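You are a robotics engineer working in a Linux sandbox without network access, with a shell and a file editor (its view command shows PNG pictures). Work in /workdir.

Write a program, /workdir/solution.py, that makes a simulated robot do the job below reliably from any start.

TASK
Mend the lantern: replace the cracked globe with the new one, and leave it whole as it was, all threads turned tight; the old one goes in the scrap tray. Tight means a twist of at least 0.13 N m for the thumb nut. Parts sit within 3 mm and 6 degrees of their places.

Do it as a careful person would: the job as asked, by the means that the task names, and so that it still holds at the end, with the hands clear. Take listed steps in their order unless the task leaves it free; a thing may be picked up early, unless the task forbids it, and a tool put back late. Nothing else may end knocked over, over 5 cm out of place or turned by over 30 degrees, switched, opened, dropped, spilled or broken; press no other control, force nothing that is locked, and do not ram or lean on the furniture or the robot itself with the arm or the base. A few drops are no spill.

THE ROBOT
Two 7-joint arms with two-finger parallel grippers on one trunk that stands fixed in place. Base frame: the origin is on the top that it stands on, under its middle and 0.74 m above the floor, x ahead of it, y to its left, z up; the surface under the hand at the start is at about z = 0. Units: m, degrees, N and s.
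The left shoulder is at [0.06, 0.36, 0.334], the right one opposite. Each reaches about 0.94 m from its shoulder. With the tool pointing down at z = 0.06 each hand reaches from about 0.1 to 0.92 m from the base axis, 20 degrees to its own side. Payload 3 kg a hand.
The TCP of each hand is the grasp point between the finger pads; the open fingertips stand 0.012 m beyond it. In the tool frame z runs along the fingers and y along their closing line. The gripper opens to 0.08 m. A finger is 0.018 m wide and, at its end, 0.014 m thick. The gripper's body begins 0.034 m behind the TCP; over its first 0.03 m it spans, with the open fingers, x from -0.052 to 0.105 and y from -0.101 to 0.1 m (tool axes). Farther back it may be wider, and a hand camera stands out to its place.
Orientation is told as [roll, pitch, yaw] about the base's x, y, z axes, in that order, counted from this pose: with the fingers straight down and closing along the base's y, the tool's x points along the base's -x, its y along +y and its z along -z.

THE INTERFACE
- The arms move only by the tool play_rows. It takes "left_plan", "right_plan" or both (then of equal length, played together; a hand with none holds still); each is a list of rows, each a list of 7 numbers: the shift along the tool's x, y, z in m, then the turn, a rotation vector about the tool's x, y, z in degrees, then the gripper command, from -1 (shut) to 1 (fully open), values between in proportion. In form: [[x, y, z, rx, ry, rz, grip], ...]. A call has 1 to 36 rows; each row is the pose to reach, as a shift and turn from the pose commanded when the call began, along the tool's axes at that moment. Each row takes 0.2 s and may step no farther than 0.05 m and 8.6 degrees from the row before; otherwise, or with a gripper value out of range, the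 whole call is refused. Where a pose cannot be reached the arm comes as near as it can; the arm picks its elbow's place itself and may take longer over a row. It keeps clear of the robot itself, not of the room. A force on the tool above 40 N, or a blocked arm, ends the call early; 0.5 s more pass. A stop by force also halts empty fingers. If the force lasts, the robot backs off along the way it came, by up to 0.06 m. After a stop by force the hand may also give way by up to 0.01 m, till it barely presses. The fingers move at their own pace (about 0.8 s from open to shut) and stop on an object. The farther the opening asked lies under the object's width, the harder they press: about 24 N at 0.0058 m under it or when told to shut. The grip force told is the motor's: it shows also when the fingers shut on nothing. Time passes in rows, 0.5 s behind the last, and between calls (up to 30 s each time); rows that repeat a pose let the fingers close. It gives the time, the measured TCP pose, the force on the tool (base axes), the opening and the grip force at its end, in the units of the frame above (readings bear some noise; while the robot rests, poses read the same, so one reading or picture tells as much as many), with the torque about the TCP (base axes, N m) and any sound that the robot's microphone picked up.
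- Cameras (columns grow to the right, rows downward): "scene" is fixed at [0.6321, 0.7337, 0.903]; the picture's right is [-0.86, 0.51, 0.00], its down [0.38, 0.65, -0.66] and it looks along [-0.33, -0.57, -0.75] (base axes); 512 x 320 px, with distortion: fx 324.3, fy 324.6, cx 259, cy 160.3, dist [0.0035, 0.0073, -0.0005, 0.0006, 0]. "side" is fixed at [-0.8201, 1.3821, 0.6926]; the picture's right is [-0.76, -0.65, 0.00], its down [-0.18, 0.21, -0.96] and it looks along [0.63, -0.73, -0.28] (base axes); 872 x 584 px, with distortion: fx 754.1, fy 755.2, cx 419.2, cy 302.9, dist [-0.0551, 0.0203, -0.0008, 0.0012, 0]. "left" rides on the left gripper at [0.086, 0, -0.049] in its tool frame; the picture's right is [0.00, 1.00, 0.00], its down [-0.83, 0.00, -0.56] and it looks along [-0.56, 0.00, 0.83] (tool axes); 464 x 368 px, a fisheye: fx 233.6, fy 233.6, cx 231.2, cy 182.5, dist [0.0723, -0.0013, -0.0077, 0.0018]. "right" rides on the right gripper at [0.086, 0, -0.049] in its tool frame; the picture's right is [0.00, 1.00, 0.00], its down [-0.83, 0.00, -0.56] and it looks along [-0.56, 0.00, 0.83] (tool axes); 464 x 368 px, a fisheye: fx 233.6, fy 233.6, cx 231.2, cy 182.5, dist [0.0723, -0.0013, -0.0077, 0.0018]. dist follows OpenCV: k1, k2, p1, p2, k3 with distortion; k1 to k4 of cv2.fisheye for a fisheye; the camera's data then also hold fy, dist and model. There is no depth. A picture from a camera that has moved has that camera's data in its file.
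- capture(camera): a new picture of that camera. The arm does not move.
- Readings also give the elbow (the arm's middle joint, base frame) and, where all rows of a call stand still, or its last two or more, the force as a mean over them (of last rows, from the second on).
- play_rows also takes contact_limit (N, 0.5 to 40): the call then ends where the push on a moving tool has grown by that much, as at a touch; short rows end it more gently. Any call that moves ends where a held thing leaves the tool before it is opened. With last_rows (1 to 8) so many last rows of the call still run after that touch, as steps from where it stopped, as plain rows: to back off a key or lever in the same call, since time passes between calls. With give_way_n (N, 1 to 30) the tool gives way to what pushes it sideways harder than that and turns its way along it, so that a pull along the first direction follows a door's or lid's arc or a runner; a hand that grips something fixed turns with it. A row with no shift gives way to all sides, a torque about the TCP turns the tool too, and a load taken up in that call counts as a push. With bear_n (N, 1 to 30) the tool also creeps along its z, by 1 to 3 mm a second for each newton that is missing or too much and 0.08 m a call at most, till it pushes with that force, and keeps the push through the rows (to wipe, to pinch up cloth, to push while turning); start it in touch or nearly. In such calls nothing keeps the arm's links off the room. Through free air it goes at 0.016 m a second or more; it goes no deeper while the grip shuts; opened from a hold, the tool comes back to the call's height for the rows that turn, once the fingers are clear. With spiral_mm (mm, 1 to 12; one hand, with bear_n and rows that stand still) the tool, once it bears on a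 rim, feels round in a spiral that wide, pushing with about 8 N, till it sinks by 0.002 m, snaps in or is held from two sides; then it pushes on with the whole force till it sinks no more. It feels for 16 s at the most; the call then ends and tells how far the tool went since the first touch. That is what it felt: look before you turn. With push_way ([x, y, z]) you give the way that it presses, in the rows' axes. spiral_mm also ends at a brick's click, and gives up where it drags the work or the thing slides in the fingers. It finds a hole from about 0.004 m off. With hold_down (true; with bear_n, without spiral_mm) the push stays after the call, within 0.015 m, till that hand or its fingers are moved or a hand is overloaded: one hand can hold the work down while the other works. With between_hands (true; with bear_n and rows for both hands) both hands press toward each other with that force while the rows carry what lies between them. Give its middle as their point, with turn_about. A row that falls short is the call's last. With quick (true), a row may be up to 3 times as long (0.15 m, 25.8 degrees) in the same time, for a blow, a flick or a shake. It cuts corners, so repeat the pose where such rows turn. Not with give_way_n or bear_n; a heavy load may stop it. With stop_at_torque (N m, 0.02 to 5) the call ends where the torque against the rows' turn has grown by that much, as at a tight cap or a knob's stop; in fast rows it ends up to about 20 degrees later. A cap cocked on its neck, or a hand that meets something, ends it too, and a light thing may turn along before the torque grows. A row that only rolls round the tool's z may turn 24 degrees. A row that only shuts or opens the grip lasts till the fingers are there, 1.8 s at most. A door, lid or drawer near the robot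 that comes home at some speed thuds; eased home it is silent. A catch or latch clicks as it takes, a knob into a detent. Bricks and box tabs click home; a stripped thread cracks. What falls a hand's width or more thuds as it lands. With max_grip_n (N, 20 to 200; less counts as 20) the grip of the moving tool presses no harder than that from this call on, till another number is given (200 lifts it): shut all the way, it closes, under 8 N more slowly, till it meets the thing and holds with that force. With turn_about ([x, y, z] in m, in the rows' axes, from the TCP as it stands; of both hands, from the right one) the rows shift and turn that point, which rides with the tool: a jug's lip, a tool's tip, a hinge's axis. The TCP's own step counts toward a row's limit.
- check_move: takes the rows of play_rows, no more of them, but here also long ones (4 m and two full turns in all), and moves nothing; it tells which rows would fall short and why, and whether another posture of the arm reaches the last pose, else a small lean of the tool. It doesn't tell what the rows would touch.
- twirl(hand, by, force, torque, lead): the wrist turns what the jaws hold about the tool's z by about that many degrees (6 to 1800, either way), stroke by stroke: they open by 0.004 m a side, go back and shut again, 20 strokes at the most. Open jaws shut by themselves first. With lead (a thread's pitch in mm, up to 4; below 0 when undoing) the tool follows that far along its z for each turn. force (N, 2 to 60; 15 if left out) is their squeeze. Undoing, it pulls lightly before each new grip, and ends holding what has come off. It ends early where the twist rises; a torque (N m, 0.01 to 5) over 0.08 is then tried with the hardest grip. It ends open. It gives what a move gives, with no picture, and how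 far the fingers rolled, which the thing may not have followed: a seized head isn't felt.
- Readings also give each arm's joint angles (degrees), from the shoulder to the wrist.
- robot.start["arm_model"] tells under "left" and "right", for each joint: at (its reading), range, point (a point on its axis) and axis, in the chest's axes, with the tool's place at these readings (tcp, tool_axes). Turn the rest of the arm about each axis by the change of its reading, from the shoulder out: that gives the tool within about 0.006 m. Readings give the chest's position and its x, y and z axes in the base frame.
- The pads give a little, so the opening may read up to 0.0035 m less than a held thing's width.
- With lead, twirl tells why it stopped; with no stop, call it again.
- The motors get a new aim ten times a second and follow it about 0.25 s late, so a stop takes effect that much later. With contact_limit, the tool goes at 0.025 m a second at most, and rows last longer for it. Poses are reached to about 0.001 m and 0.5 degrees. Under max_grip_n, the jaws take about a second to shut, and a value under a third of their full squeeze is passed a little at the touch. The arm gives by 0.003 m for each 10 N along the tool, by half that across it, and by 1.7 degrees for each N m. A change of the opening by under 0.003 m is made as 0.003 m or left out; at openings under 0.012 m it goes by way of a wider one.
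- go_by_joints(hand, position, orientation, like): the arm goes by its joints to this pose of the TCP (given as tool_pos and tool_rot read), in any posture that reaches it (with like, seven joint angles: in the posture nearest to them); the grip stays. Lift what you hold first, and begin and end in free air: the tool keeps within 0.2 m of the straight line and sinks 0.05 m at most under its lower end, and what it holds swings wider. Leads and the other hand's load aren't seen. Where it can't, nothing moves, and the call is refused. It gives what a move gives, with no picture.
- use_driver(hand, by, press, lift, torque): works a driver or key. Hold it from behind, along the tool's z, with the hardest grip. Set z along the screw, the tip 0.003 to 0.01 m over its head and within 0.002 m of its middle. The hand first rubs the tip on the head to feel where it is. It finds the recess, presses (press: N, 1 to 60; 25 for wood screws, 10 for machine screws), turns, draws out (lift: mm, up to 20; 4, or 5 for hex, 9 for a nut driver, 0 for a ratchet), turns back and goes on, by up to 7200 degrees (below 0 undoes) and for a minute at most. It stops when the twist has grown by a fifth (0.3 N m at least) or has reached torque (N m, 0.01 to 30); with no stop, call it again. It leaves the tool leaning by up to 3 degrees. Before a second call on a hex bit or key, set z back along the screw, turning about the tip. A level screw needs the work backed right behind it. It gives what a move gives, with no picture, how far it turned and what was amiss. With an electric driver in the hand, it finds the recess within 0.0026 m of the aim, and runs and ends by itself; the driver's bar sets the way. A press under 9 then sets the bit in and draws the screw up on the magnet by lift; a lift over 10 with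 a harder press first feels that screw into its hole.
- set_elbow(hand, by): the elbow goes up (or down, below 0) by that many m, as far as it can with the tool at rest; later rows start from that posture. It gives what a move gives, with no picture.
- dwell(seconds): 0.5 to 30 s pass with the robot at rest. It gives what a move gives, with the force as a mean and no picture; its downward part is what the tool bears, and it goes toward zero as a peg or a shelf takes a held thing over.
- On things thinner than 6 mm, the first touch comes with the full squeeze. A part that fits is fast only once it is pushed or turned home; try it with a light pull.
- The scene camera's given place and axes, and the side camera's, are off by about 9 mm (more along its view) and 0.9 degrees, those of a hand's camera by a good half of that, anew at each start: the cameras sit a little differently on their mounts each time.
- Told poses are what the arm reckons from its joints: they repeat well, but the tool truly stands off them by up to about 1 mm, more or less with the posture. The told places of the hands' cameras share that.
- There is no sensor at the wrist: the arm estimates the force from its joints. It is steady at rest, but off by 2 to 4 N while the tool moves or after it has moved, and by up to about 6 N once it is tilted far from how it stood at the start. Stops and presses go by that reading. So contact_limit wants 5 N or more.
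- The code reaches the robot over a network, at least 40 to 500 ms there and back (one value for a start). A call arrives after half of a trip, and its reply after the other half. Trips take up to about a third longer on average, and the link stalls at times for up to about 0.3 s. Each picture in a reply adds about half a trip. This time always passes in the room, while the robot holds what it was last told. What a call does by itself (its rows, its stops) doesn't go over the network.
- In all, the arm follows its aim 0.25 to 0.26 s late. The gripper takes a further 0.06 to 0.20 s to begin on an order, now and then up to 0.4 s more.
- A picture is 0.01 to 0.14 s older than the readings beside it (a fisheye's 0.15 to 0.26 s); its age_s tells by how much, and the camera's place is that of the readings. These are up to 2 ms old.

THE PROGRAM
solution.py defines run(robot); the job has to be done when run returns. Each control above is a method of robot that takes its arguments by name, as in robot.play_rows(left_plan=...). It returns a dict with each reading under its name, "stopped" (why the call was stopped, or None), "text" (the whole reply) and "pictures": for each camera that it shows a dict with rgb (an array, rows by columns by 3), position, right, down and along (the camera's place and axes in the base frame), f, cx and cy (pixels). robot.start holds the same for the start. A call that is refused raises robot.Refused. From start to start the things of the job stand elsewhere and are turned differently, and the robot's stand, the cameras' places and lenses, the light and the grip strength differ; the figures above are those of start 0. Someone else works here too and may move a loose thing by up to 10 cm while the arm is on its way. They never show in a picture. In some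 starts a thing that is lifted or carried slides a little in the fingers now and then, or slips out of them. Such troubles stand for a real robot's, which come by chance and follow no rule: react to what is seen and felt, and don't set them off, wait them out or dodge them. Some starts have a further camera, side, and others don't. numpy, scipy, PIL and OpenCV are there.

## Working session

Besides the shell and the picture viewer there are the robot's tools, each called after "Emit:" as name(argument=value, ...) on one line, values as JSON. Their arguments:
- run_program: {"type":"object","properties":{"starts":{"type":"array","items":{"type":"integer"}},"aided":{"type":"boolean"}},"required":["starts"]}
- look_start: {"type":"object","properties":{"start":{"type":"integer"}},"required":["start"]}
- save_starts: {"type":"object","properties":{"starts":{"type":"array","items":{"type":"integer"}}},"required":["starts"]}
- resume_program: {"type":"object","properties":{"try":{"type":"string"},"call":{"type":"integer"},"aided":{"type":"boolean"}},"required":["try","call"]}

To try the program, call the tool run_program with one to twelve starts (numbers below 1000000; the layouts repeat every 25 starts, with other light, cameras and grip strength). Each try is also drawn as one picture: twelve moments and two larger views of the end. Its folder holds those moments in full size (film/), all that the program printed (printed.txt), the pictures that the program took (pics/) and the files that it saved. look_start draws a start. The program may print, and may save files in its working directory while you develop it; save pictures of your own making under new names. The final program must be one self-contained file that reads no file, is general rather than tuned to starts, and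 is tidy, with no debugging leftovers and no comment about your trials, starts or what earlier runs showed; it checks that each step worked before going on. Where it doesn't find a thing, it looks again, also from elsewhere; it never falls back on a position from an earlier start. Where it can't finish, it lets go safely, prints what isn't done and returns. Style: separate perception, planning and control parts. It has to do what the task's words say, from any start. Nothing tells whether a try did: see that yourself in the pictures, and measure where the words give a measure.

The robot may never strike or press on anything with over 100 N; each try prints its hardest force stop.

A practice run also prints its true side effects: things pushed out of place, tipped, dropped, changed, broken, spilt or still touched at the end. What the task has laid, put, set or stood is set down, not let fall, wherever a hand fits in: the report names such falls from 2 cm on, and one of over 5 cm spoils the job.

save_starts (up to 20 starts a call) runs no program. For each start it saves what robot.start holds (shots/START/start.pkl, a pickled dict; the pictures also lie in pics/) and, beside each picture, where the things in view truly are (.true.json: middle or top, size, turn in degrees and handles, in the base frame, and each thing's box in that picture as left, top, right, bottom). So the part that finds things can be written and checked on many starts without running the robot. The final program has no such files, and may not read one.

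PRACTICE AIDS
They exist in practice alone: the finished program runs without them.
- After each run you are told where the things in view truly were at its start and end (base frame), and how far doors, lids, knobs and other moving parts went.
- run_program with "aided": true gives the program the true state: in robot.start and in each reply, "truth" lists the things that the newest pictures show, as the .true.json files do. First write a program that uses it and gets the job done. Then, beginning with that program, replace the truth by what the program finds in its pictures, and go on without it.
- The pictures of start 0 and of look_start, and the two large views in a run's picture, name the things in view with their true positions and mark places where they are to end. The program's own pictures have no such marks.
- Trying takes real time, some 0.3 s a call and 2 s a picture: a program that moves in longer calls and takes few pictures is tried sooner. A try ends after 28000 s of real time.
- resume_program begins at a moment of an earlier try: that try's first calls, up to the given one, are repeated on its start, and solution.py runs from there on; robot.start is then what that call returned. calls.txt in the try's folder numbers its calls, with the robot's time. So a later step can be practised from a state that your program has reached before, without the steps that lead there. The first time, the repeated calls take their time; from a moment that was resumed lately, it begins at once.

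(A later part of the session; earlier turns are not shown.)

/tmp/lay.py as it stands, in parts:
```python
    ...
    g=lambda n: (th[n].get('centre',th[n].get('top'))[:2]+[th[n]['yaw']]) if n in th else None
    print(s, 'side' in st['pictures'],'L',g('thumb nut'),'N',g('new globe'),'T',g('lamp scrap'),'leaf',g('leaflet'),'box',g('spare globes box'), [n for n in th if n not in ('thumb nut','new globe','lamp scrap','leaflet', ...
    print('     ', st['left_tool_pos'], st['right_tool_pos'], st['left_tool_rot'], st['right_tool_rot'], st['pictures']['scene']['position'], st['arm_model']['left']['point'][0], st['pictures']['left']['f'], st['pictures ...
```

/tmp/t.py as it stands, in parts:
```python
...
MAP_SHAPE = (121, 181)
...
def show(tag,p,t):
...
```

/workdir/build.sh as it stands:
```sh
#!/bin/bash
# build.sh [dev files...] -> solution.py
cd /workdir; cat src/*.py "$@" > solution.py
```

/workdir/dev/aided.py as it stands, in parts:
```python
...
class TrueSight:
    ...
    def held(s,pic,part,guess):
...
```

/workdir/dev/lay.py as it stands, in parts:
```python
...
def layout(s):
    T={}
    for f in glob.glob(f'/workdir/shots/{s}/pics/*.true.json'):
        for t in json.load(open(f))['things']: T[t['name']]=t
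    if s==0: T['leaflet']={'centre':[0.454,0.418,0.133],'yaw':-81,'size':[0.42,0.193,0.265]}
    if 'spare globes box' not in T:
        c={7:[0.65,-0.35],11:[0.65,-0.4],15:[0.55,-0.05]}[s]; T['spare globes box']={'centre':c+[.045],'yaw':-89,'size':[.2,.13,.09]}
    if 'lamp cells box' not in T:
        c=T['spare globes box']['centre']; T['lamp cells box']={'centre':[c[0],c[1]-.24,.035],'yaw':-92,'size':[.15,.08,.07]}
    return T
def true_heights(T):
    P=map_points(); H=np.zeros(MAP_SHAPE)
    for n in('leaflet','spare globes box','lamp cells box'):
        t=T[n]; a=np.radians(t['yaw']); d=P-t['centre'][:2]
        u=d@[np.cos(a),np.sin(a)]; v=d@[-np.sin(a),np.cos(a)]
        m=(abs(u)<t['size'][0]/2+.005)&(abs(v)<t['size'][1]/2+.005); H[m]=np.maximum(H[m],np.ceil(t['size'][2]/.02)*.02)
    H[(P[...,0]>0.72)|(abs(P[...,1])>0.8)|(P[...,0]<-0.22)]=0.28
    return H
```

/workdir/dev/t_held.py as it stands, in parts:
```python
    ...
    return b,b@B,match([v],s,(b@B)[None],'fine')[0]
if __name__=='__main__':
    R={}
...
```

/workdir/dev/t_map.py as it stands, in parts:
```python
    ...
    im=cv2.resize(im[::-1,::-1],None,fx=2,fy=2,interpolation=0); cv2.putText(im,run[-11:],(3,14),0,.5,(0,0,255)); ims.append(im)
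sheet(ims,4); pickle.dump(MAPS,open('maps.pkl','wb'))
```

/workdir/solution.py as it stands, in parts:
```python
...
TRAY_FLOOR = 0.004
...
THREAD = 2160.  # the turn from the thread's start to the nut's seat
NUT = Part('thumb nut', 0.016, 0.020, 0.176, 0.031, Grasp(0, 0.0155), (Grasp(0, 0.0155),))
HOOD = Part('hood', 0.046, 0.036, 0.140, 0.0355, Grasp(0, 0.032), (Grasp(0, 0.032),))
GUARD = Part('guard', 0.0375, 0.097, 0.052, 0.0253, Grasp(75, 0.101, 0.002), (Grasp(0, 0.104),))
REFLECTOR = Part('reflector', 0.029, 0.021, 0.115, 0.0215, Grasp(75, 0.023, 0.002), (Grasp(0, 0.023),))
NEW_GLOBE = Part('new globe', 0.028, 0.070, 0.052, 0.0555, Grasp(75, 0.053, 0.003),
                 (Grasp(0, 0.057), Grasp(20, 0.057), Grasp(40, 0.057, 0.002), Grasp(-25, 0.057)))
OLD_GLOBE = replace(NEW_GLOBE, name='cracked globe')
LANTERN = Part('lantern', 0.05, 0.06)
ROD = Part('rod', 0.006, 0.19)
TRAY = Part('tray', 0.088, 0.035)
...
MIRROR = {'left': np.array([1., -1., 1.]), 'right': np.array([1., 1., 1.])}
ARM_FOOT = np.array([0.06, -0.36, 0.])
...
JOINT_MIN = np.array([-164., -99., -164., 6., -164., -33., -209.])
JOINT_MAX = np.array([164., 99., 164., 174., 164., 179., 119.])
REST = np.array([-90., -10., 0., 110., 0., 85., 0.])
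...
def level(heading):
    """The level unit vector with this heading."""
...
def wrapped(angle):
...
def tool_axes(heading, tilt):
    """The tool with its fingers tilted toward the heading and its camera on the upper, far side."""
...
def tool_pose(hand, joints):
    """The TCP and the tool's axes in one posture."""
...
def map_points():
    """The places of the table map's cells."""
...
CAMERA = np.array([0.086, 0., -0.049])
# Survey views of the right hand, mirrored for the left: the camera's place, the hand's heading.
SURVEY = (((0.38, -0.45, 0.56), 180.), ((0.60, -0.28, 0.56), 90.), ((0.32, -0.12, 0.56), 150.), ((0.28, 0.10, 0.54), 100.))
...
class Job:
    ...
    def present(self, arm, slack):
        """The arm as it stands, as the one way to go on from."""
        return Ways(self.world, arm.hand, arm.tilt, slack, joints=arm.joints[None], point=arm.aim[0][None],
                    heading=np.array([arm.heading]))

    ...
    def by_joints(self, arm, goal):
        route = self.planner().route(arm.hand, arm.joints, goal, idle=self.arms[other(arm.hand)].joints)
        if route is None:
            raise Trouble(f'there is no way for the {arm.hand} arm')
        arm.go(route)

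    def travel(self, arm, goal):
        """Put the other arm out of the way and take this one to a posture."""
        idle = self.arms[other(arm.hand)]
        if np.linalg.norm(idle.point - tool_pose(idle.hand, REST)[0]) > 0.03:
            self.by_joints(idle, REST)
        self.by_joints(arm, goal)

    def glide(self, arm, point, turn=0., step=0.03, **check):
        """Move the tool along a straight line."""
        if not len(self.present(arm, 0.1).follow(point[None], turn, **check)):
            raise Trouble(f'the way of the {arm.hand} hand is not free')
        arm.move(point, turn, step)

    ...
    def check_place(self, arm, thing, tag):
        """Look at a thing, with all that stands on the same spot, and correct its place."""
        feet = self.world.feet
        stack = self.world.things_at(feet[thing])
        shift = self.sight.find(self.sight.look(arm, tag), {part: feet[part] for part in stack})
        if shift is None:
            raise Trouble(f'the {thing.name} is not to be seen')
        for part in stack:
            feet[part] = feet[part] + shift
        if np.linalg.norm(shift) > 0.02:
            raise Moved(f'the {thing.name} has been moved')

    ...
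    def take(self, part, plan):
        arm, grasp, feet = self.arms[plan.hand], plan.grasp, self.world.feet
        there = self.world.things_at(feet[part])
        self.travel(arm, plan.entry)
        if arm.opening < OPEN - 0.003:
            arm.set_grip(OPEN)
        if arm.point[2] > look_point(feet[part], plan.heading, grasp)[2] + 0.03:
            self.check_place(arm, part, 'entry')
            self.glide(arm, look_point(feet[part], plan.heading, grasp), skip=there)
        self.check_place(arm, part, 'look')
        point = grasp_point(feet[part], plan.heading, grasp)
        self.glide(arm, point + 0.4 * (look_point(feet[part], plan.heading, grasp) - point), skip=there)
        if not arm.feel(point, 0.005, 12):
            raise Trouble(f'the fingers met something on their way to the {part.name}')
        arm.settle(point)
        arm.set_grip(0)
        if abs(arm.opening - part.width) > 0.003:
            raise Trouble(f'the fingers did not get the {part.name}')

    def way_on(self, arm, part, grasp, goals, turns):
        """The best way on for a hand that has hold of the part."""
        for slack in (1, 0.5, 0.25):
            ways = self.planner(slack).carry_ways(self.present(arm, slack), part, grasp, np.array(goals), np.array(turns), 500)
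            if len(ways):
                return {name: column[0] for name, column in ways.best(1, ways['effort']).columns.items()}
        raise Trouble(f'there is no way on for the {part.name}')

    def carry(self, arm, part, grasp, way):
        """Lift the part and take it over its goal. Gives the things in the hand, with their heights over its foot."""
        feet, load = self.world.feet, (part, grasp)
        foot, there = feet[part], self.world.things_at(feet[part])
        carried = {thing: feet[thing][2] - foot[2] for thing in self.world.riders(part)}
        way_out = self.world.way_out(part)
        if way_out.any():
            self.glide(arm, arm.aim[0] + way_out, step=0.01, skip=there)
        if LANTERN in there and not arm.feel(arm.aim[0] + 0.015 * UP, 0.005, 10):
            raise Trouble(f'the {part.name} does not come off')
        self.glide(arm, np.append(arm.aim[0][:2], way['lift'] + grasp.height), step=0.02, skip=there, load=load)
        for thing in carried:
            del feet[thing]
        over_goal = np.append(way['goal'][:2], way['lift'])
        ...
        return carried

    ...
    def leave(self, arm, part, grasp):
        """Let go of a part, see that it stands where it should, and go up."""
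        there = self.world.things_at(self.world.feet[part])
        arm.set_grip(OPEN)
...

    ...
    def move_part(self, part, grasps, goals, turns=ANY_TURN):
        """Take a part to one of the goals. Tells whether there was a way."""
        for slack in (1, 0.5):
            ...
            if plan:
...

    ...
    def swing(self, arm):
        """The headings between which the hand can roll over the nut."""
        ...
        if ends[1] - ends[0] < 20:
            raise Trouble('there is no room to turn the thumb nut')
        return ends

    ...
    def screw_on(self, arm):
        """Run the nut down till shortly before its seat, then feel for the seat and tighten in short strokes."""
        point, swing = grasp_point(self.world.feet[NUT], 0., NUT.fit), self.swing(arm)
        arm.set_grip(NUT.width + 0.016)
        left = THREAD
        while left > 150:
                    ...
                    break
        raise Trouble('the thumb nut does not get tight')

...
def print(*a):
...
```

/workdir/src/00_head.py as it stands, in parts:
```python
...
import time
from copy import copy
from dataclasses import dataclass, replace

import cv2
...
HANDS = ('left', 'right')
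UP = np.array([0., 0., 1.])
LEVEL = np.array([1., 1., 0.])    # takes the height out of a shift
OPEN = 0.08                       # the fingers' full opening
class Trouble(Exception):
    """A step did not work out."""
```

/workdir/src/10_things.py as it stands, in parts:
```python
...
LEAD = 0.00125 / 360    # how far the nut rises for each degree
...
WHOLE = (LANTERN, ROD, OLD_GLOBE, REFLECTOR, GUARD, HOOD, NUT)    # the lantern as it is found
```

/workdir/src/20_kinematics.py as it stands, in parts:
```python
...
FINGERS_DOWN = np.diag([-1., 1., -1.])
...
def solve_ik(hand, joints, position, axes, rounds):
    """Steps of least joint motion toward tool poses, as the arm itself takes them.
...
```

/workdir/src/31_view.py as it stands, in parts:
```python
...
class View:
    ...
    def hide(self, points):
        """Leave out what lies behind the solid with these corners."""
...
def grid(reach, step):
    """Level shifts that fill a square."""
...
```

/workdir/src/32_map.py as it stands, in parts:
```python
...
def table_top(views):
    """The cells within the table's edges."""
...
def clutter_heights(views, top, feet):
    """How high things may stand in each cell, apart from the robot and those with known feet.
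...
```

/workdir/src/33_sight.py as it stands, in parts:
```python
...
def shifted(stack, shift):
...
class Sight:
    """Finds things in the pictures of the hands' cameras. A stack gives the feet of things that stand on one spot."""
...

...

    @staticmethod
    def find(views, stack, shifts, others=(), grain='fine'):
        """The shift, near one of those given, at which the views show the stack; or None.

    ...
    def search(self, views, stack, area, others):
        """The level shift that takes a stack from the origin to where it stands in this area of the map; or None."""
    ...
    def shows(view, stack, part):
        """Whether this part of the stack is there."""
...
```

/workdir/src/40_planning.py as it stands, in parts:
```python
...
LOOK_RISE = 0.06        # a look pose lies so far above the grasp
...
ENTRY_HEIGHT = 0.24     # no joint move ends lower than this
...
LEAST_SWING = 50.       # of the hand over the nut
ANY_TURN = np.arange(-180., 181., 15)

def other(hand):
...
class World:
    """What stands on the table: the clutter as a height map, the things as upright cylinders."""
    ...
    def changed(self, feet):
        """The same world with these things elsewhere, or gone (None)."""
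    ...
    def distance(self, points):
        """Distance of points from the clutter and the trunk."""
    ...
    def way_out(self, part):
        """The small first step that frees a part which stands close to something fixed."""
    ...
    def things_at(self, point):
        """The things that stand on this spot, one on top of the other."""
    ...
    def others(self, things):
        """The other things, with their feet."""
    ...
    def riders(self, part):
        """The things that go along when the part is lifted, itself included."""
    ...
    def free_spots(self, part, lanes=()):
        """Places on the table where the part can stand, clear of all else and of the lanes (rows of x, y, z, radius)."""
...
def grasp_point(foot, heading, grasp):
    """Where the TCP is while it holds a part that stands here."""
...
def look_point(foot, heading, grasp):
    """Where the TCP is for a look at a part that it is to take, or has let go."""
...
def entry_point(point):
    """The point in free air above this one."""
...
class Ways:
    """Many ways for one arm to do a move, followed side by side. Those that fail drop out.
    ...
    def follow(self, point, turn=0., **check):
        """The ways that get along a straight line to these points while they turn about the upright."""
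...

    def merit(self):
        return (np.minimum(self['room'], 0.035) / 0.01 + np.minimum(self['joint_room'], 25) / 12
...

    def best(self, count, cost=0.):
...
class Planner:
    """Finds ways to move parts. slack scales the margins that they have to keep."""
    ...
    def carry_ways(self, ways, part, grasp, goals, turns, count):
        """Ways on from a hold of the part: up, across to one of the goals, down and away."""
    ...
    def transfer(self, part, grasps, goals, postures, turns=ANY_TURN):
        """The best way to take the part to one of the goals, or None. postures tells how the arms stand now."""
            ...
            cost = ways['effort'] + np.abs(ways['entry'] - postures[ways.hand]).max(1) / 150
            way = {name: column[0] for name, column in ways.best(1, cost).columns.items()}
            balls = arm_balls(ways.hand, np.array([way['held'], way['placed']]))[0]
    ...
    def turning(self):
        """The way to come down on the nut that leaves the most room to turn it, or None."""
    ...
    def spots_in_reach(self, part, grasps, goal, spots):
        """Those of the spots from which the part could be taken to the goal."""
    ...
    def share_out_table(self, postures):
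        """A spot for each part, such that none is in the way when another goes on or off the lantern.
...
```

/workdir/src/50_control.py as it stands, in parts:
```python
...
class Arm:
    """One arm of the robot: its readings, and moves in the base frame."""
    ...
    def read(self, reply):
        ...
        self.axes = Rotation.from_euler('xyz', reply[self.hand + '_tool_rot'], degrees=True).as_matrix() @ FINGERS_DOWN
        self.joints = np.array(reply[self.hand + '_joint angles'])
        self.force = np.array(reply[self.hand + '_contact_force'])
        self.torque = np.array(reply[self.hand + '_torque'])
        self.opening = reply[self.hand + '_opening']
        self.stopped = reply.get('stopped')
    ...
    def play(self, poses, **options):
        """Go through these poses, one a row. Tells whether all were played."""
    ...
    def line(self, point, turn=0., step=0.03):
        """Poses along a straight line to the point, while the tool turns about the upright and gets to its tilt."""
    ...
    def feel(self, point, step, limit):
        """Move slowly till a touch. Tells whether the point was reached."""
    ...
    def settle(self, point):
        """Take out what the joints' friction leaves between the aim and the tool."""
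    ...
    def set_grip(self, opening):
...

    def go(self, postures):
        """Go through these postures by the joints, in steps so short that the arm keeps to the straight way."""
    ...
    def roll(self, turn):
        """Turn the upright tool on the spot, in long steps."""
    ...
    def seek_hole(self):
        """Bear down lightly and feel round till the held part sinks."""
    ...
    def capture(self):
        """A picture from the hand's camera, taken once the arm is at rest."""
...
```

```bash
cd /workdir && rm src/60_job.py && cat > src/51_handler.py <<'EOF'
# Views of the table for the right hand, mirrored for the left: the camera's place, the hand's heading.
SURVEY = (((0.38, -0.45, 0.56), 180.), ((0.60, -0.28, 0.56), 90.), ((0.32, -0.12, 0.56), 150.), ((0.28, 0.10, 0.54), 100.))
# Where a full hand may stop to see past its load: how far short of the goal, and how far to the side.
PREVIEWS = ((0.1, 0.07), (0.1, -0.07), (0.12, 0.), (0.06, 0.09), (0.06, -0.09), (0.07, 0.), (0., 0.1), (0., -0.1), (0., 0.))
AROUND = grid(0.132, 0.004)     # the shifts by which a thing may have been moved


@dataclass
class Load:
    """What a hand has hold of."""
    arm: Arm
    part: Part
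    grasp: Grasp
    stack: dict     # the feet of the part and its riders, from the part's foot
    places: list    # where it came from, and where it was to go

    def foot(self):
        """Where the part's foot is, if it has not slid."""
        return self.arm.point - grasp_point(0, self.arm.heading, self.grasp)

    def gone(self):
        return self.arm.opening < self.part.width - 0.005


class Handler:
    """Looks at parts and moves them, and keeps track of where they are."""

    def __init__(self, robot):
        self.arms = {hand: Arm(robot, hand) for hand in HANDS}
        self.random = np.random.default_rng(0)
        unknown = np.all([np.linalg.norm(map_points() - ARM_FOOT * m, axis=-1) > 0.19 for m in MIRROR.values()], 0)
        self.world = World(TALL * unknown, unknown)
        self.sight = None
        self.load = None
        self.missing = []                                # things that are not known to be at their places
        self.turned = dict.fromkeys(WHOLE + (NEW_GLOBE,), 0.)

    def planner(self, slack=1.):
        return Planner(self.world, self.random, slack)

    def postures(self):
        return {hand: arm.joints for hand, arm in self.arms.items()}

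    def present(self, arm, slack):
        """The arm as it stands, as the one way to go on from."""
        return Ways(self.world, arm.hand, arm.tilt, slack, joints=arm.joints[None], point=arm.aim[0][None],
                    heading=np.array([arm.heading]))

    # Moves that keep clear of what is known

    def by_joints(self, arm, goal):
        route = self.planner().route(arm.hand, arm.joints, goal, idle=self.arms[other(arm.hand)].joints)
        if route is None:
            raise Trouble(f'there is no way for the {arm.hand} arm')
        arm.go(route)

    def rest(self, arm):
        if np.linalg.norm(arm.point - tool_pose(arm.hand, REST)[0]) > 0.03:
            self.by_joints(arm, REST)

    def travel(self, arm, goal):
        """Put the other arm out of the way and take this one to a posture."""
        self.rest(self.arms[other(arm.hand)])
        self.by_joints(arm, goal)

    def check_way(self, arm, point, turn=0., **check):
        if not len(self.present(arm, 0.02).follow(point[None], turn, **check)):
            raise Trouble(f'the way of the {arm.hand} hand is not free')

    def glide(self, arm, point, turn=0., step=0.03, **check):
        """Move the tool along a straight line."""
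        self.check_way(arm, point, turn, **check)
        arm.move(point, turn, step)

    # Looking

    def picture_from(self, arm, points, headings, tilt):
        """A picture from one of these poses of the tool; None if the arm gets to none."""
        ways = self.planner().postures(arm.hand, points, headings, tilt, 200)
        for joints in ways.best(3, np.abs(ways['joints'] - arm.joints).max(1) / 40)['joints']:
            try:
                self.travel(arm, joints)
                return arm.capture()
            except Trouble as trouble:
                print(f'  {trouble}')
        return None

    def look_round(self, scatter):
        """Views of the whole table, from about the usual places."""
        pictures = {hand: [] for hand in HANDS}
        for hand in HANDS[::-1]:
            for place, heading in SURVEY:
                heading *= MIRROR[hand][1]
                place = place * MIRROR[hand] + self.random.uniform(-scatter, scatter, 3) * LEVEL
                point = place - tool_axes(heading, CAMERA_TILT) @ CAMERA
                picture = self.picture_from(self.arms[hand], [point], [heading], CAMERA_TILT)
                pictures[hand] += [picture] if picture else []
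        if not (self.sight or all(pictures.values())):
            raise Trouble('the hands cannot look over the table')
        self.sight = self.sight or Sight(pictures)
        return [self.sight.view(hand, picture) for hand, some in pictures.items() for picture in some]

    def survey(self):
        """Find the lantern, the tray and the new globe, and map all else."""
        for arm in self.arms.values():
            arm.move(np.append(arm.point[:2], 0.48))
        views = []
        for scatter in (0., 0.08, 0.15):
            views += self.look_round(scatter)
            top, feet = table_top(views), {}
            for stack in ({part: part.seat * UP for part in WHOLE}, {TRAY: 0 * UP}, {NEW_GLOBE: 0 * UP}):
                shift = self.sight.search(views, stack, top, feet.items())
                if shift is None:
                    print(f'  the {next(iter(stack)).name} is not to be seen')
                    break
                feet |= shifted(stack, shift)
            else:
                self.world = World(clutter_heights(views, top, feet), top).changed(feet)
                return
        raise Trouble('not all things of the job are to be seen')

    def look(self, arm):
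        """A view from the hand, without what its load hides."""
        view = self.sight.view(arm.hand, arm.capture(), arm.opening)
        for part, foot in shifted(self.load.stack, self.load.foot()).items() if self.load else ():
            view.hide(np.concatenate([foot + height * UP + (drum.radius + 0.002) * level(ANY_TURN)
                                      for drum in part.shape for height in (drum.bottom - 0.005, drum.top)]))
        return view

    def locate(self, view, thing, whole=True):
        """Correct the place of a thing and of all on the same spot. Gives those that the view does not show."""
        stack = self.world.stack(thing)
        shift = self.sight.find([view], stack, AROUND, self.world.others(stack))
        if shift is None:
            return list(stack)
        self.world.feet |= shifted(stack, shift * LEVEL)
        top = max(stack, key=lambda part: stack[part][2] + part.height * (part is not ROD))
        return [top] if whole and len(stack) > 1 and not self.sight.shows(view, shifted(stack, shift), top) else []

    def check_place(self, arm, thing, whole=True):
        """See that a thing is about where it should be, and correct its place."""
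        before = self.world.feet[thing]
        self.missing = self.locate(self.look(arm), thing, whole)
        if self.missing:
            raise Trouble(f'the {self.missing[0].name} is not to be seen')
        if np.linalg.norm(self.world.feet[thing] - before) > 0.02:
            raise Trouble(f'the {thing.name} has been moved')

    def seek(self):
        """Look for what is missing: first from above its last place, then all over the table."""
        feet, missing, self.missing = self.world.feet, self.missing, []
        headings = np.arange(0., 360., 30)
        points = np.tile(entry_point(feet[missing[0]] + (missing[0].height + 0.1) * UP), (len(headings), 1))
        for arm in sorted(self.arms.values(), key=lambda arm: np.linalg.norm(arm.point - points[0])):
            picture = self.picture_from(arm, points, headings, 0.)
            if picture:
                missing = self.locate(self.sight.view(arm.hand, picture), missing[0])
                break
        if not missing:
            return
        stack, views = {part: (feet[part][2] - min(feet[one][2] for one in missing)) * UP for part in missing}, []
        for scatter in (0., 0.1):
            views += self.look_round(scatter)
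            shift = self.sight.search(views, stack, self.world.bare, self.world.others(stack))
            if shift is not None:
                feet |= shifted(stack, shift)
                return
        raise Trouble(f'the {missing[0].name} is nowhere to be seen')

    # Taking

    def approach(self, part, plan):
        """Bring the open fingers round the part. Gives the arm."""
        arm, grasp, feet = self.arms[plan.hand], plan.grasp, self.world.feet
        there = self.world.stack(part)
        self.travel(arm, plan.entry)
        if arm.point[2] > look_point(feet[part], plan.heading, grasp)[2] + 0.03:
            self.check_place(arm, part, whole=False)
            self.glide(arm, look_point(feet[part], plan.heading, grasp), skip=there)
        self.check_place(arm, part)
        point = grasp_point(feet[part], plan.heading, grasp)
        self.check_way(arm, point, skip=there)
        arm.move(point + 0.7 * (look_point(feet[part], plan.heading, grasp) - point))
        if not (arm.feel(point, 0.005, 12) or np.linalg.norm(arm.point - point) < 0.003):
            raise Trouble(f'the fingers met something on their way to the {part.name}')
        arm.settle(point)
        return arm

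    def take(self, part, plan):
        arm, feet = self.approach(part, plan), self.world.feet
        arm.shut_on(part)
        foot = feet[part]
        self.load = Load(arm, part, plan.grasp, {thing: feet.pop(thing) - foot for thing in self.world.riders(part)}, [foot])

    def way_on(self, goals, turns):
        """The best way to take the load to one of the goals, or None."""
        load = self.load
        world = self.world.changed(shifted(load.stack, load.foot()))
        for slack in (*SLACKS, 0.1) if len(goals) else ():
            ways = Planner(world, self.random, slack).carry_ways(self.present(load.arm, slack), load.part, load.grasp,
                                                                 np.array(goals), np.array(turns), 500)
            if len(ways):
                return ways.best(1, ways['effort']).first() | dict(slack=slack, way_out=world.way_out(load.part))
        return None

    def lift(self, way):
        arm, part, grasp = self.load.arm, self.load.part, self.load.grasp
        there = self.world.things_at(self.load.foot())
        if way['way_out'].any():
            self.glide(arm, arm.aim[0] + way['way_out'], step=0.01, skip=there)
        if LANTERN in there:
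            start = arm.aim[0]
            free = arm.feel(start + 0.014 * UP, 0.005, 12)
            if not self.load.gone() and (not free or part is NUT and self.sight.raised(self.look(arm), self.world.stack(LANTERN))):
                arm.move(start, step=0.002)
                raise Trouble(f'the {part.name} does not come off')
        self.check_load()
        self.glide(arm, np.append(arm.aim[0][:2], way['lift'] + grasp.height), step=0.02, skip=there, load=(part, grasp))

    def check_load(self):
        if self.load.gone():
            raise Trouble(f'the {self.load.part.name} has slipped out of the fingers')

    # Placing

    def preview(self, base, way):
        """Look past the load at what it is to go on, and give the shift of that.

        Each hand has its own small error, so the one that does the placing looks for itself.
        """
        arm, part, grasp = self.load.arm, self.load.part, self.load.grasp
        before, turn, check = self.world.feet[base], way['turn'], dict(load=(part, grasp))
        heading = arm.heading + turn
        over = grasp_point(np.append(before[:2], way['lift']), heading, grasp)
        for back, aside in PREVIEWS[::-1 if part is NUT or base is TRAY else 1]:
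            point = over - back * level(heading) + aside * level(heading + 90)
            ways = self.present(arm, min(0.5, way['slack'])).follow(point[None], turn, **check).follow(over[None], **check)
            if len(ways.follow(grasp_point(way['goal'], heading, grasp)[None], skip=self.world.stack(base), **check)):
                arm.move(point, turn)
                turn = 0.
                if not self.locate(self.look(arm), base, whole=False):
                    if np.linalg.norm(self.world.feet[base] - before) > 0.02:
                        raise Trouble(f'the {base.name} has been moved')
                    return self.world.feet[base] - before
        self.missing = [base]
        raise Trouble(f'the {base.name} is not to be seen past the {part.name}')

    def right_load(self):
        """See how the load sits in the fingers and stand it upright. Gives the TCP's place from the part's foot."""
        arm = self.load.arm
        for tries_left in (2, 1, 0):
            view, foot = self.sight.view(arm.hand, arm.capture(), arm.opening), self.load.foot()
            self.check_load()
            shift, lean = self.sight.hold(view, shifted(self.load.stack, foot))
            if abs(lean) < 3 or not tries_left:
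                break
            arm.tilt -= lean
            if not len(self.present(arm, 0.02).follow(arm.aim[0][None])):
                arm.tilt += lean
                break
            arm.move(arm.aim[0])
        return arm.point - foot - shift

    def lower(self, point, beneath):
        """Lower the load till it is borne, which should be with the TCP at about this point."""
        arm, part = self.load.arm, self.load.part
        on_rod = LANTERN in beneath
        meeting = point[2] + 0.004 + (part.meets - part.seat - LEAD * THREAD * (part is NUT) if on_rod else 0.004)
        self.glide(arm, np.append(point[:2], arm.aim[0][2]), skip=beneath)
        self.check_way(arm, point, skip=beneath)
        if arm.feel(np.append(point[:2], meeting), 0.005, 12):
            arm.settle(np.append(point[:2], meeting))
        stages = ((meeting, 0.005, 12), (meeting - 0.012, 0.002, 12), (point[2] + 0.004, 0.005, 12), (point[2] - 0.006, 0.0008, 8))
        for attempt in range(5):
            for height, step, limit in stages:
                height = max(height, point[2] + 0.004) if limit > 8 else height
                if height < arm.aim[0][2] - 0.0005 and not arm.feel(np.append(arm.aim[0][:2], height), step, limit):
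                    break
            self.check_load()
            if not arm.stopped:
                raise Trouble(f'nothing bears the {part.name}')
            if arm.point[2] - point[2] < 0.004:
                return
            if on_rod and arm.point[2] < meeting:
                arm.seek_hole()
        raise Trouble(f'the {part.name} does not go down')

    def leave(self, arm, part, grasp):
        """Let go of a part, see that it stands where it should, and go up."""
        there = self.world.stack(part)
        arm.set_grip(OPEN)
        self.glide(arm, look_point(self.world.feet[part], arm.heading, grasp), skip=there)
        self.check_place(arm, part)
        self.glide(arm, entry_point(arm.aim[0]), skip=there)

    def carry(self, way):
        """Take the load to its goal, set it there and let go."""
        load, goal, turn = self.load, way['goal'], way['turn']
        arm, beneath = load.arm, self.world.things_at(goal)
        load.places.append(goal)
        self.lift(way)
        self.turned[load.part] += turn
        if beneath:
            goal, turn = goal + self.preview(beneath[0], way), 0.
        over_goal = grasp_point(np.append(goal[:2], way['lift']), arm.heading + turn, load.grasp)
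        self.glide(arm, over_goal, turn, load=(load.part, load.grasp))
        self.lower(goal + self.right_load(), beneath)
        self.world.feet |= shifted(load.stack, goal)
        self.load = None
        self.leave(arm, load.part, load.grasp)

    def move_part(self, part, grasps, goals, turns=ANY_TURN, slacks=SLACKS):
        """Take a part to one of the goals. Tells whether there was a way."""
        plan = next(filter(None, (self.planner(slack).transfer(part, grasps, goals, self.postures(), turns) for slack in slacks)), None)
        if plan:
            self.take(part, plan)
            way = self.way_on([plan.goal], turns) or self.way_on(goals, ANY_TURN)
            if way is None:
                raise Trouble(f'there is no way on for the {part.name}')
            self.carry(way)
        return plan is not None

    # After a trouble

    def put_away(self):
        """Set the load down where it came from, or else on any free spot."""
        origin = self.load.places[0]
        back = [origin] * (LANTERN not in self.world.things_at(origin))
        way = self.way_on(back, ANY_TURN) or self.way_on(self.world.free_spots(self.load.part), ANY_TURN)
        if way is None:
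            raise Trouble(f'there is no way to put the {self.load.part.name} down')
        self.carry(way)

    def recover(self):
        """Account for a load that has slipped out or has not left its place, and get empty hands into free air."""
        load = self.load
        if load and (load.gone() or np.linalg.norm(load.foot() - load.places[0]) < 0.003):
            under = [place for place in load.places if np.linalg.norm((load.foot() - place) * LEVEL) < 0.03]
            self.world.feet |= shifted(load.stack, under[0] if under else load.foot() * LEVEL)
            self.load, self.missing = None, [load.part] if load.gone() else []
        for arm in () if self.load else self.arms.values():
            with suppress(Trouble):
                arm.withdraw()

    def finish(self):
        """Set down what is still held, and take the hands out of the way."""
        if self.load:
            with suppress(Trouble):
                self.load.arm.feel(self.load.arm.aim[0] - (self.load.foot()[2] + 0.006) * UP, 0.002, 8)
            self.load = None
            self.recover()
        for arm in self.arms.values():
            with suppress(Trouble):
                self.rest(arm)


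EOF
cat > src/52_thread.py <<'EOF'
OFF_THREAD = THREAD + 240   # so far from its seat the nut is surely free
TIGHT = 0.13                # N m
REGRIP = NUT.width + 0.016  # the opening between two strokes


class Thread:
    """Turns the thumb nut stroke by stroke, and counts how far it is from its seat."""

    def __init__(self, handler):
        self.handler = handler
        self.undone, self.tight = 0., True
        self.arm = self.swing = None

    def foot(self):
        """Where the nut's foot is on the rod."""
        return self.handler.world.feet[LANTERN] + (NUT.seat + LEAD * np.clip(self.undone, 0, THREAD)) * UP

    def approach(self):
        """Bring the fingers round the nut, and find the headings between which the hand can roll there."""
        handler = self.handler
        plan = next(filter(None, (handler.planner(slack).turning() for slack in SLACKS)), None)
        if plan is None:
            raise Trouble('there is no way to turn the thumb nut')
        self.arm = arm = handler.approach(NUT, plan)
        self.swing = [arm.heading + handler.present(arm, 0.3).free_turn(sense, skip=handler.world.stack(NUT)) for sense in (-1, 1)]
        if self.span() < 20:
            raise Trouble('there is no room to turn the thumb nut')
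        arm.set_grip(REGRIP)

    def span(self):
        return self.swing[1] - self.swing[0]

    def wind_up(self, turn):
        """Bring the open fingers to a heading from which they can make this turn, and centre them on the nut."""
        arm, middle = self.arm, sum(self.swing) / 2
        heading = middle + wrapped(arm.heading - middle)
        if not self.swing[0] - 2 <= heading + turn <= self.swing[1] + 2:
            arm.roll(self.swing[int(turn < 0)] - heading)
        self.handler.check_place(arm, NUT, whole=False)
        point = grasp_point(self.foot(), 0., NUT.fit)
        arm.move(point)
        arm.settle(point)

    def stroke(self, turn, pressed=False):
        """Turn the nut, against the clock for turn > 0, and let go of it. Gives the twist that was left in the hand.

        A pressed stroke bears on the nut, so that the lantern stays put under a firm twist.
        """
        arm = self.arm
        self.wind_up(turn)
        arm.shut_on(NUT)
        if pressed:
            arm.play(arm.line(arm.aim[0] - 0.003 * UP))
            arm.play(arm.line(arm.aim[0] - 0.001 * UP, turn))
        else:
            if turn < 0:
                arm.play(arm.line(arm.aim[0] - 0.001 * UP))
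            arm.roll(turn)
        twist = arm.torque[2]
        arm.set_grip(REGRIP)
        self.undone += turn
        self.handler.world.feet[NUT] = self.foot()
        return (arm.torque[2] - twist) * np.sign(turn)

    def undo(self):
        """Loosen the nut, and run it up till it lies free on the rod's end."""
        self.approach()
        self.tight = False
        while self.undone < 80:
            self.stroke(20, pressed=True)
        while self.undone < OFF_THREAD:
            self.stroke(min(self.span(), OFF_THREAD - self.undone + 10))
        self.handler.leave(self.arm, NUT, NUT.fit)

    def tighten(self):
        """Run the nut down till shortly before its seat, then feel for the seat and tighten in short strokes.

        A single reading of the twist may come out too low, so several firm ones have to add up.
        """
        self.approach()
        while self.undone > 100:
            self.stroke(-min(self.span(), self.undone - 90))
        twists = []
        while not self.tight:
            if self.undone < -720:
                raise Trouble('the thumb nut does not get tight')
            twists.append(self.stroke(-8 if twists else -18, pressed=True))
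            if twists[0] < 0.07 or (len(twists) > 2 and max(twists[1:]) < 0.05):
                twists = []
            firm = [twist for twist in twists if twist > 0.06]
            self.tight = len(twists) > 2 and max(twists) > TIGHT and (sum(firm) > 0.45 or len(twists) > 7)
        self.handler.leave(self.arm, NUT, NUT.fit)


EOF
cat > src/60_job.py <<'EOF'
# ---------------------------------------------------------------- the job

SYMMETRY = {GUARD: 90, HOOD: 30}    # turns that leave a part as it was
MOST_STEPS, MOST_TROUBLES = 70, 15


class Job:
    """The steps of the job. Each is chosen by where the parts are, so that a failed one is taken up again."""

    def __init__(self, robot):
        self.handler = Handler(robot)
        self.thread = Thread(self.handler)
        self.spots = None

    @property
    def world(self):
        return self.handler.world

    def on_lantern(self, part):
        return part in self.world.stack(LANTERN)

    def seat(self, part):
        return self.thread.foot() if part is NUT else self.world.feet[LANTERN] + part.seat * UP

    def look_over(self):
        self.handler.survey()
        self.spots = self.handler.planner().share_out_table(self.handler.postures())

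    def stage(self, part, grasps, goal):
        """Move a part to a spot from which it can be taken to the goal."""
        for slack in SLACKS:
            spots = self.handler.planner(slack).spots_in_reach(part, grasps, goal, self.world.free_spots(part))
            if self.handler.move_part(part, part.loose, spots):
                return
        raise Trouble(f'there is no way to move the {part.name}')

    def take_off(self, part):
        if part is NUT:
            self.thread.undone -= 720    # should it not come off, it is undone some more
        free = self.world.free_spots(part)
        kept = [spot for spot in free if part in self.spots and np.allclose(spot, self.spots[part])]
        if not (self.handler.move_part(part, [part.fit], kept) or self.handler.move_part(part, [part.fit], free)):
            self.stage(NEW_GLOBE, [NEW_GLOBE.fit], self.seat(NEW_GLOBE))

    def fit(self, part):
        if part is NUT:
            self.thread.undone = THREAD
        move, goal = self.handler.move_part, self.seat(part)
        turns = ANY_TURN[(ANY_TURN + self.handler.turned[part]) % SYMMETRY.get(part, 15) == 0]
        if part is REFLECTOR and OLD_GLOBE not in self.world.stack(part):
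            top = self.world.feet[OLD_GLOBE] + (REFLECTOR.seat - OLD_GLOBE.seat) * UP
            if not move(part, part.loose, [top]):
                raise Trouble('there is no way to take up the reflector')
        elif not (move(part, [part.fit], [goal], turns, SLACKS[:2]) or move(part, [part.fit], [goal])):
            self.stage(part, [part.fit], goal)

    def scrap(self):
        goal = self.world.feet[TRAY] + TRAY_FLOOR * UP
        if not self.handler.move_part(OLD_GLOBE, OLD_GLOBE.loose, [goal]):
            self.stage(OLD_GLOBE, OLD_GLOBE.loose, goal)

    def steps_left(self):
        """What is still to be done, in its order: each step in words and as a function."""
        handler, steps = self.handler, []
        if self.spots is None:
            return [('find the things and mend the lantern', self.look_over)]
        if handler.load:
            return [(f'put down the {handler.load.part.name}', handler.put_away)]
        if handler.missing:
            steps.append((f'look for the {handler.missing[0].name}', handler.seek))
        old = self.on_lantern(OLD_GLOBE)
        if old and self.on_lantern(NUT) and self.thread.undone < OFF_THREAD:
            steps.append(('undo the thumb nut', self.thread.undo))
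        steps += [(f'take off the {part.name}', partial(self.take_off, part))
                  for part in (NUT, HOOD, GUARD, OLD_GLOBE) if old and self.on_lantern(part)]
        for part in (NEW_GLOBE, REFLECTOR, OLD_GLOBE, GUARD, HOOD, NUT):
            if part is OLD_GLOBE and TRAY not in self.world.stack(part):
                steps.append(('put the cracked globe in the tray', self.scrap))
            if part is not OLD_GLOBE and (old or not self.on_lantern(part)):
                steps.append((f'put on the {part.name}', partial(self.fit, part)))
        if old or not self.thread.tight:
            steps.append(('tighten the thumb nut', self.thread.tighten))
        return steps

    def run(self):
        troubles = 0
        for _ in range(MOST_STEPS):
            steps = self.steps_left()
            if not steps or troubles == MOST_TROUBLES:
                break
            words, step = steps[0]
            print(words)
            try:
                step()
            except Trouble as trouble:
                print(f'  {trouble}')
                troubles += 1
                self.handler.recover()
        left = [words for words, _ in self.steps_left()]
        self.handler.finish()
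        print('Not done: ' + '; '.join(left) if left else 'The lantern is mended.')


def run(robot):
    Job(robot).run()
EOF
python3 - <<'EOF'
def sub(f,a,b,n=1):
    s=open(f).read(); assert a in s,(f,a); open(f,'w').write(s.replace(a,b) if n==0 else s.replace(a,b,n))
f='/workdir/src/00_head.py'
sub(f,"from copy import copy\nfrom dataclasses import dataclass, replace\n","from contextlib import suppress\nfrom copy import copy\nfrom dataclasses import dataclass, replace\nfrom functools import partial\n")
f='/workdir/src/40_planning.py'
sub(f,"ANY_TURN = ","SLACKS = (1., 0.5, 0.25)    # the shares of these margins that are tried in turn\nANY_TURN = ")
sub(f,'''    def merit(self):''','''    def free_turn(self, sense, **check):
        """How far the hand of a single way can turn on the spot in this sense."""
        ways = self
        for turn in range(0, 90, 10):
            ways = ways.follow(ways['point'], 10 * sense, **check)
            if not (len(ways) and JOINT_MIN[6] + 20 < ways['joints'][0, 6] < JOINT_MAX[6] - 20):
                return turn * sense
        return 90 * sense

    def first(self):
        return {name: column[0] for name, column in self.columns.items()}

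    def merit(self):''')
sub(f,"way = {name: column[0] for name, column in ways.best(1, cost).columns.items()}","way = ways.best(1, cost).first()")
f='/workdir/src/50_control.py'
sub(f,'''    def go(self, postures):''','''    def shut_on(self, part):
        self.set_grip(0)
        if abs(self.opening - part.width) > 0.003:
            raise Trouble(f'the fingers did not get the {part.name}')

    def withdraw(self):
        """Open the fingers and go up into free air."""
        if self.opening < OPEN - 0.003:
            self.set_grip(OPEN)
        if self.point[2] < ENTRY_HEIGHT - 0.005:
            self.feel(entry_point(self.aim[0] + LOOK_RISE * UP), 0.005, 15)

    def go(self, postures):''')
f='/workdir/src/33_sight.py'
sub(f,'''    @staticmethod
    def hold(''','''    def raised(self, view, stack):
        """Whether the stack has been lifted off the table."""
        shift = self.find([view], stack, np.concatenate([grid(0.004, 0.002) + height * UP for height in (0, 0.006, 0.012)]))
        return shift is not None and shift[2] > 0.005

    @staticmethod
    def hold(''')
EOF
./build.sh && python3 -c "import solution" && wc -l solution.py
```

```text
1617 solution.py
```

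```bash
cd /workdir/dev && cat > mock.py <<'EOF'
# kinematic mock of the robot with a true-state Sight; python3 mock.py seed noise starts...
import glob,sys,json,pickle,traceback,builtins
exec(''.join(open(f).read() for f in sorted(glob.glob('/workdir/src/*.py'))))
exec(open('lay.py').read().split('def true_heights')[0])
MAPS=pickle.load(open('maps.pkl','rb'))
import types; clock=time.time; time=types.SimpleNamespace(sleep=lambda s:0)
def true_map(T):
    P=map_points(); H=np.zeros(MAP_SHAPE)
    for n in('leaflet','spare globes box','lamp cells box'):
        t=T[n]; a=np.radians(t['yaw']); d=P[...,:2]-t['centre'][:2]; u=d@[np.cos(a),np.sin(a)]; v=d@[-np.sin(a),np.cos(a)]
        m=(abs(u)<t['size'][0]/2+.005)&(abs(v)<t['size'][1]/2+.005); h=np.full(MAP_SHAPE,.12)
        if n=='leaflet': h=np.clip((v+.11)*3,0.04,.28)
        H[m]=np.maximum(H[m],np.ceil(h[m]/.02)*.02)
    top=(P[...,0]<.7)&(P[...,0]>-.12)&(P[...,1]<.7)&(P[...,1]>-.45); H[~top]=np.maximum(H[~top],.06); return H,top
class Mock:
    class Refused(Exception): pass
    def __init__(s,n,rng,noise):
        s.T=T=layout(n); s.rng=rng; s.noise=noise; s.map=MAPS.get(n) or true_map(T); st=pickle.load(open(f'/workdir/shots/{n}/start.pkl','rb'))
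        s.q={h:np.array(st[h+'_joint angles']) for h in HANDS}; s.op={h:.08 for h in HANDS}; s.cmd={h:tool_pose(h,s.q[h]) for h in HANDS}
        L=np.r_[T['thumb nut']['centre'][:2],0]; s.feet={p:L+p.seat*UP for p in WHOLE}; s.feet[NEW_GLOBE]=np.r_[T['new globe']['centre'][:2],0]
        t=T.get('scrap tray'); s.feet[TRAY]=np.r_[(t['centre'] if t else T['lamp scrap']['top'])[:2],0]
        s.held={}; s.undone=-25; s.tz=0; s.t=0; s.start=s.reply(); s.moved=s.slipped=False; s.calls=0
    def reply(s,stop=None):
        r={'stopped':stop}
        for h in HANDS:
            p,A=tool_pose(h,s.q[h]); r.update({h+'_tool_pos':p,h+'_tool_rot':Rotation.from_matrix(A@FINGERS_DOWN).as_euler('xyz',degrees=True),h+'_joint angles':s.q[h].copy(),h+'_contact_force':[0,0,0],h+'_torque':[0,0,s.tz],h+'_opening':s.op[h]})
        return r
    def capture(s,camera): return {'pictures':{camera:{'hand':camera}}}
    def go_by_joints(s,hand,position,orientation,like): s.q[hand]=np.array(like); s.cmd[hand]=tool_pose(hand,s.q[hand]); s.t+=2; return s.reply()
    def floor(s,p,f):
        near=lambda q:q not in s.held and np.hypot(*(f-s.feet[q])[:2])<.004
        if near(LANTERN): return p.seat+(p is NUT)*LEAD*np.clip(s.undone,0,THREAD)
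        if p is REFLECTOR and near(OLD_GLOBE): return .063
        return TRAY_FLOOR*(np.hypot(*(f-s.feet[TRAY])[:2])<.04)
    def play_rows(s,left_plan=None,right_plan=None,contact_limit=None,**k):
        h='left' if left_plan else 'right'; o,A=s.cmd[h]; s.t+=.6; last=np.zeros(7); assert 0<len(left_plan or right_plan)<37
        for r in np.array(left_plan or right_plan):
            s.t+=.2; p=o+A@r[:3]; B=A@Rotation.from_rotvec(r[3:6],degrees=True).as_matrix(); B0=s.cmd[h][1]
            d=Rotation.from_matrix(B0.T@B).as_rotvec(degrees=True); assert np.linalg.norm(p-s.cmd[h][0])<.0501 and (np.linalg.norm(d)<8.6 or abs(d[2])<24 and np.linalg.norm(d[:2])<.01 and np.linalg.norm(p-s.cmd[h][0])<1e-5),(r,d)
            want=(r[6]+1)*.04; stop=None
            if s.held and want>.01: s.held={}; s.tz=0
            if not s.held:
                s.op[h]=want
                for q,f in s.feet.items():
                    if want<.01 and q.fit and np.hypot(*(p-f)[:2])<.006 and any(abs(p[2]-f[2]-g.height)<.002 for g in (q.fit,)+q.loose) and not(q is OLD_GLOBE and np.hypot(*(s.feet[GUARD]-f)[:2])<.01):
                        s.held={x:s.feet[x]-p for x in [q]+[REFLECTOR]*(q is OLD_GLOBE and np.hypot(*(s.feet[REFLECTOR]-f)[:2])<.01)}; s.op[h]=q.width; s.z0=f[2]; break
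            if s.held:
                q=next(iter(s.held)); f=p+s.held[q]; fl=s.floor(q,f)
                if q is NUT and fl>.1 and f[2]<.185: s.undone=min(THREAD,s.undone-d[2]); s.tz=-.02*min(max(-s.undone,0),13)*np.sign(d[2])*-1*-1*-1 if abs(d[2])>.1 else s.tz
                if f[2]<fl-1e-4 and contact_limit: p=p+(fl-f[2])*UP; stop='touch'
                for x,e in s.held.items(): s.feet[x]=p+e
                if s.noise and not s.slipped and f[2]>s.z0+.03 and s.rng.random()<.01:
                    s.slipped=True; print('   [slip]',q.name)
                    for x,e in s.held.items(): s.feet[x]=p+e+(fl-f[2])*UP
                    s.held={}; s.op[h]=0; stop='the held thing left the tool'
            j,miss,_=solve_ik(h,s.q[h][None],p[None],B[None],6); s.q[h]=j[0]; s.cmd[h]=(p,B)
            if miss[0]>.003: print('   [short]',miss)
            if stop: return s.reply(stop)
        return s.reply()
class Dummy:
    def hide(s,p): pass
def patch(M):
    global table_top,clutter_heights,Sight
    table_top=lambda v:M.map[1]; clutter_heights=lambda v,t,f:M.map[0]
    class S:
        def __init__(s,p): pass
        def view(s,h,p,o=0): return Dummy()
        def search(s,v,st,a,o): p=next(iter(st)); return (M.feet[p]-st[p])*LEVEL
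        def find(s,v,st,sh,o=(),g=0):
            p=min(st,key=lambda p:st[p][2])
            if M.noise and not M.moved and not M.held and M.rng.random()<(.002 if NUT in st and LANTERN in st else .06):
                W=World(*M.map).changed(M.feet); here=W.things_at(M.feet[p]); big=max(here,key=lambda p:p.radius)
                for _ in range(50):
                    d=M.rng.uniform(.04,.1)*level(M.rng.uniform(0,360)); f=M.feet[p]+d
                    if W.distance(f[None]*LEVEL+.03*UP)[0]>big.radius+.01 and all(np.hypot(*(f-g)[:2])>big.radius+q.radius+.02 for q,g in W.others(here)):
                        for q in here: M.feet[q]=M.feet[q]+d
                        M.moved=True; print('   [moved]',p.name,f.round(2)); break
            d=(M.feet[p]-st[p])*LEVEL; return d if abs(d).max()<.13 else None
        def shows(s,v,st,p): return np.linalg.norm(M.feet[p]-st[p])<.005
        def raised(s,v,st): return M.undone<THREAD
        def hold(s,v,st): p=next(iter(st)); return M.feet[p]-st[p],0.
    Sight=S
if __name__=='__main__':
    seed,noise=int(sys.argv[1]),int(sys.argv[2])
    for n in map(int,sys.argv[3:]):
        log=[]; print=lambda *a:log.append(' '.join(map(str,a))); M=Mock(n,np.random.default_rng(seed*100+n),noise); patch(M); t=clock()
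        job=Job(M); job.handler.random=np.random.default_rng(seed); mp=Handler.take
        def take(part,plan): log.append(f'   {plan.hand} tilt {plan.grasp.tilt} hd {plan.heading} goal {plan.goal.round(2)} merit {plan.merit:.1f}'); mp(job.handler,part,plan)
        job.handler.take=take
        try: job.run()
        except Exception: log.append('  CRASH '+traceback.format_exc()[-900:])
        open(f'/workdir/pics/mock_{seed}_{n}.txt','w').write('\n'.join(log))
        builtins.print(n,f'cpu {clock()-t:.0f} t {M.t:.0f} nut {M.undone:.0f} spots {len(job.spots or ())} takes {sum("merit" in l for l in log)}',log[-1][:40],[l.strip() for l in log if l.startswith('  ') and 'merit' not in l][:7],flush=True)
EOF
export OMP_NUM_THREADS=1 OPENBLAS_NUM_THREADS=1; (timeout 550 python3 mock.py 0 0 5 &  timeout 550 python3 mock.py 0 0 1; wait)
```

```text
5 cpu 16 t 257 nut -5 spots 5 takes 0 Not done: undo the thumb nut; take off t ['the fingers did not get the thumb nut', 'the fingers did not get the thumb nut', 'the fingers did not get the thumb nut', 'the fingers did not get the thumb nut', 'the fingers did not get the thumb nut', 'the fingers did not get the thumb nut', 'the fingers did not get the thumb nut']
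1 cpu 23 t 263 nut -5 spots 5 takes 0 Not done: undo the thumb nut; take off t ['the fingers did not get the thumb nut', 'the fingers did not get the thumb nut', 'the fingers did not get the thumb nut', 'the fingers did not get the thumb nut', 'the fingers did not get the thumb nut', 'the fingers did not get the thumb nut', 'the fingers did not get the thumb nut']
```

```bash
cd /workdir/dev && python3 - <<'EOF'
s=open('mock.py').read()
s=s.replace("if s.held and want>.01: s.held={}; s.tz=0","""if s.held and want>.01:
                q=next(iter(s.held)); dz=s.floor(q,s.feet[q])-s.feet[q][2]
                if dz<-.003: print('   [drop]',q.name,dz)
                for x in s.held: s.feet[x]=s.feet[x]+dz*UP
                s.held={}; s.tz=0""")
s=s.replace("s.tz=-.02*min(max(-s.undone,0),13)*np.sign(d[2])*-1*-1*-1","s.tz=.012*min(max(-s.undone,0),20)*np.sign(d[2])")
open('mock.py','w').write(s)
EOF
export OMP_NUM_THREADS=1 OPENBLAS_NUM_THREADS=1; (timeout 550 python3 mock.py 0 0 5 0 2 &  timeout 550 python3 mock.py 0 0 1 8; wait)
```

```text
5 cpu 20 t 313 nut 2160 spots 5 takes 5   CRASH n): log.append(f'   {plan.hand}  []
1 cpu 25 t 290 nut 2160 spots 5 takes 5   CRASH n): log.append(f'   {plan.hand}  []
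0 cpu 23 t 301 nut 2160 spots 5 takes 5   CRASH n): log.append(f'   {plan.hand}  []
2 cpu 18 t 297 nut 2160 spots 5 takes 5   CRASH n): log.append(f'   {plan.hand}  []
8 cpu 42 t 377 nut 2160 spots 5 takes 5   CRASH n): log.append(f'   {plan.hand}  []
```

```bash
cd /workdir && cat pics/mock_0_5.txt | tail -32
```

```text
find the things and mend the lantern
undo the thumb nut
take off the thumb nut
   right tilt 0 hd 300.0 goal [0.33 0.21 0.  ] merit 3.9
take off the hood
   right tilt 0 hd 330.0 goal [ 0.42 -0.18  0.  ] merit 2.8
take off the guard
   left tilt 75 hd 97.5 goal [0.15 0.24 0.  ] merit -0.3
take off the cracked globe
   left tilt 75 hd 120.0 goal [0.42 0.12 0.  ] merit 1.6
  CRASH n): log.append(f'   {plan.hand} tilt {plan.grasp.tilt} hd {plan.heading} goal {plan.goal.round(2)} merit {plan.merit:.1f}'); mp(job.handler,part,plan)
                                                                                                                                                  ~~^^^^^^^^^^^^^^^^^^^^^^^
  File "<string>", line 1253, in take
  File "<string>", line 1020, in shut_on
  File "<string>", line 1015, in set_grip
  File "<string>", line 983, in play
  File "<string>", line 968, in call
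  File "/workdir/dev/mock.py", line 50, in play_rows
    s.held={x:s.feet[x]-p for x in [q]+[REFLECTOR]*(q is OLD_GLOBE and np.hypot(*(s.feet[REFLECTOR]-f)[:2])<.01)}; s.op[h]=q.width; s.z0=f[2]; break
                                       ~~~~~~~~~~~^^~~~~~~~~~~~~~~~~~~~~~~~~~~~~~~~~~~~~~~~~~~~~~~~~~~~~~~~~~~~~
TypeError: can't multiply sequence by non-int of type 'numpy.bool'
```

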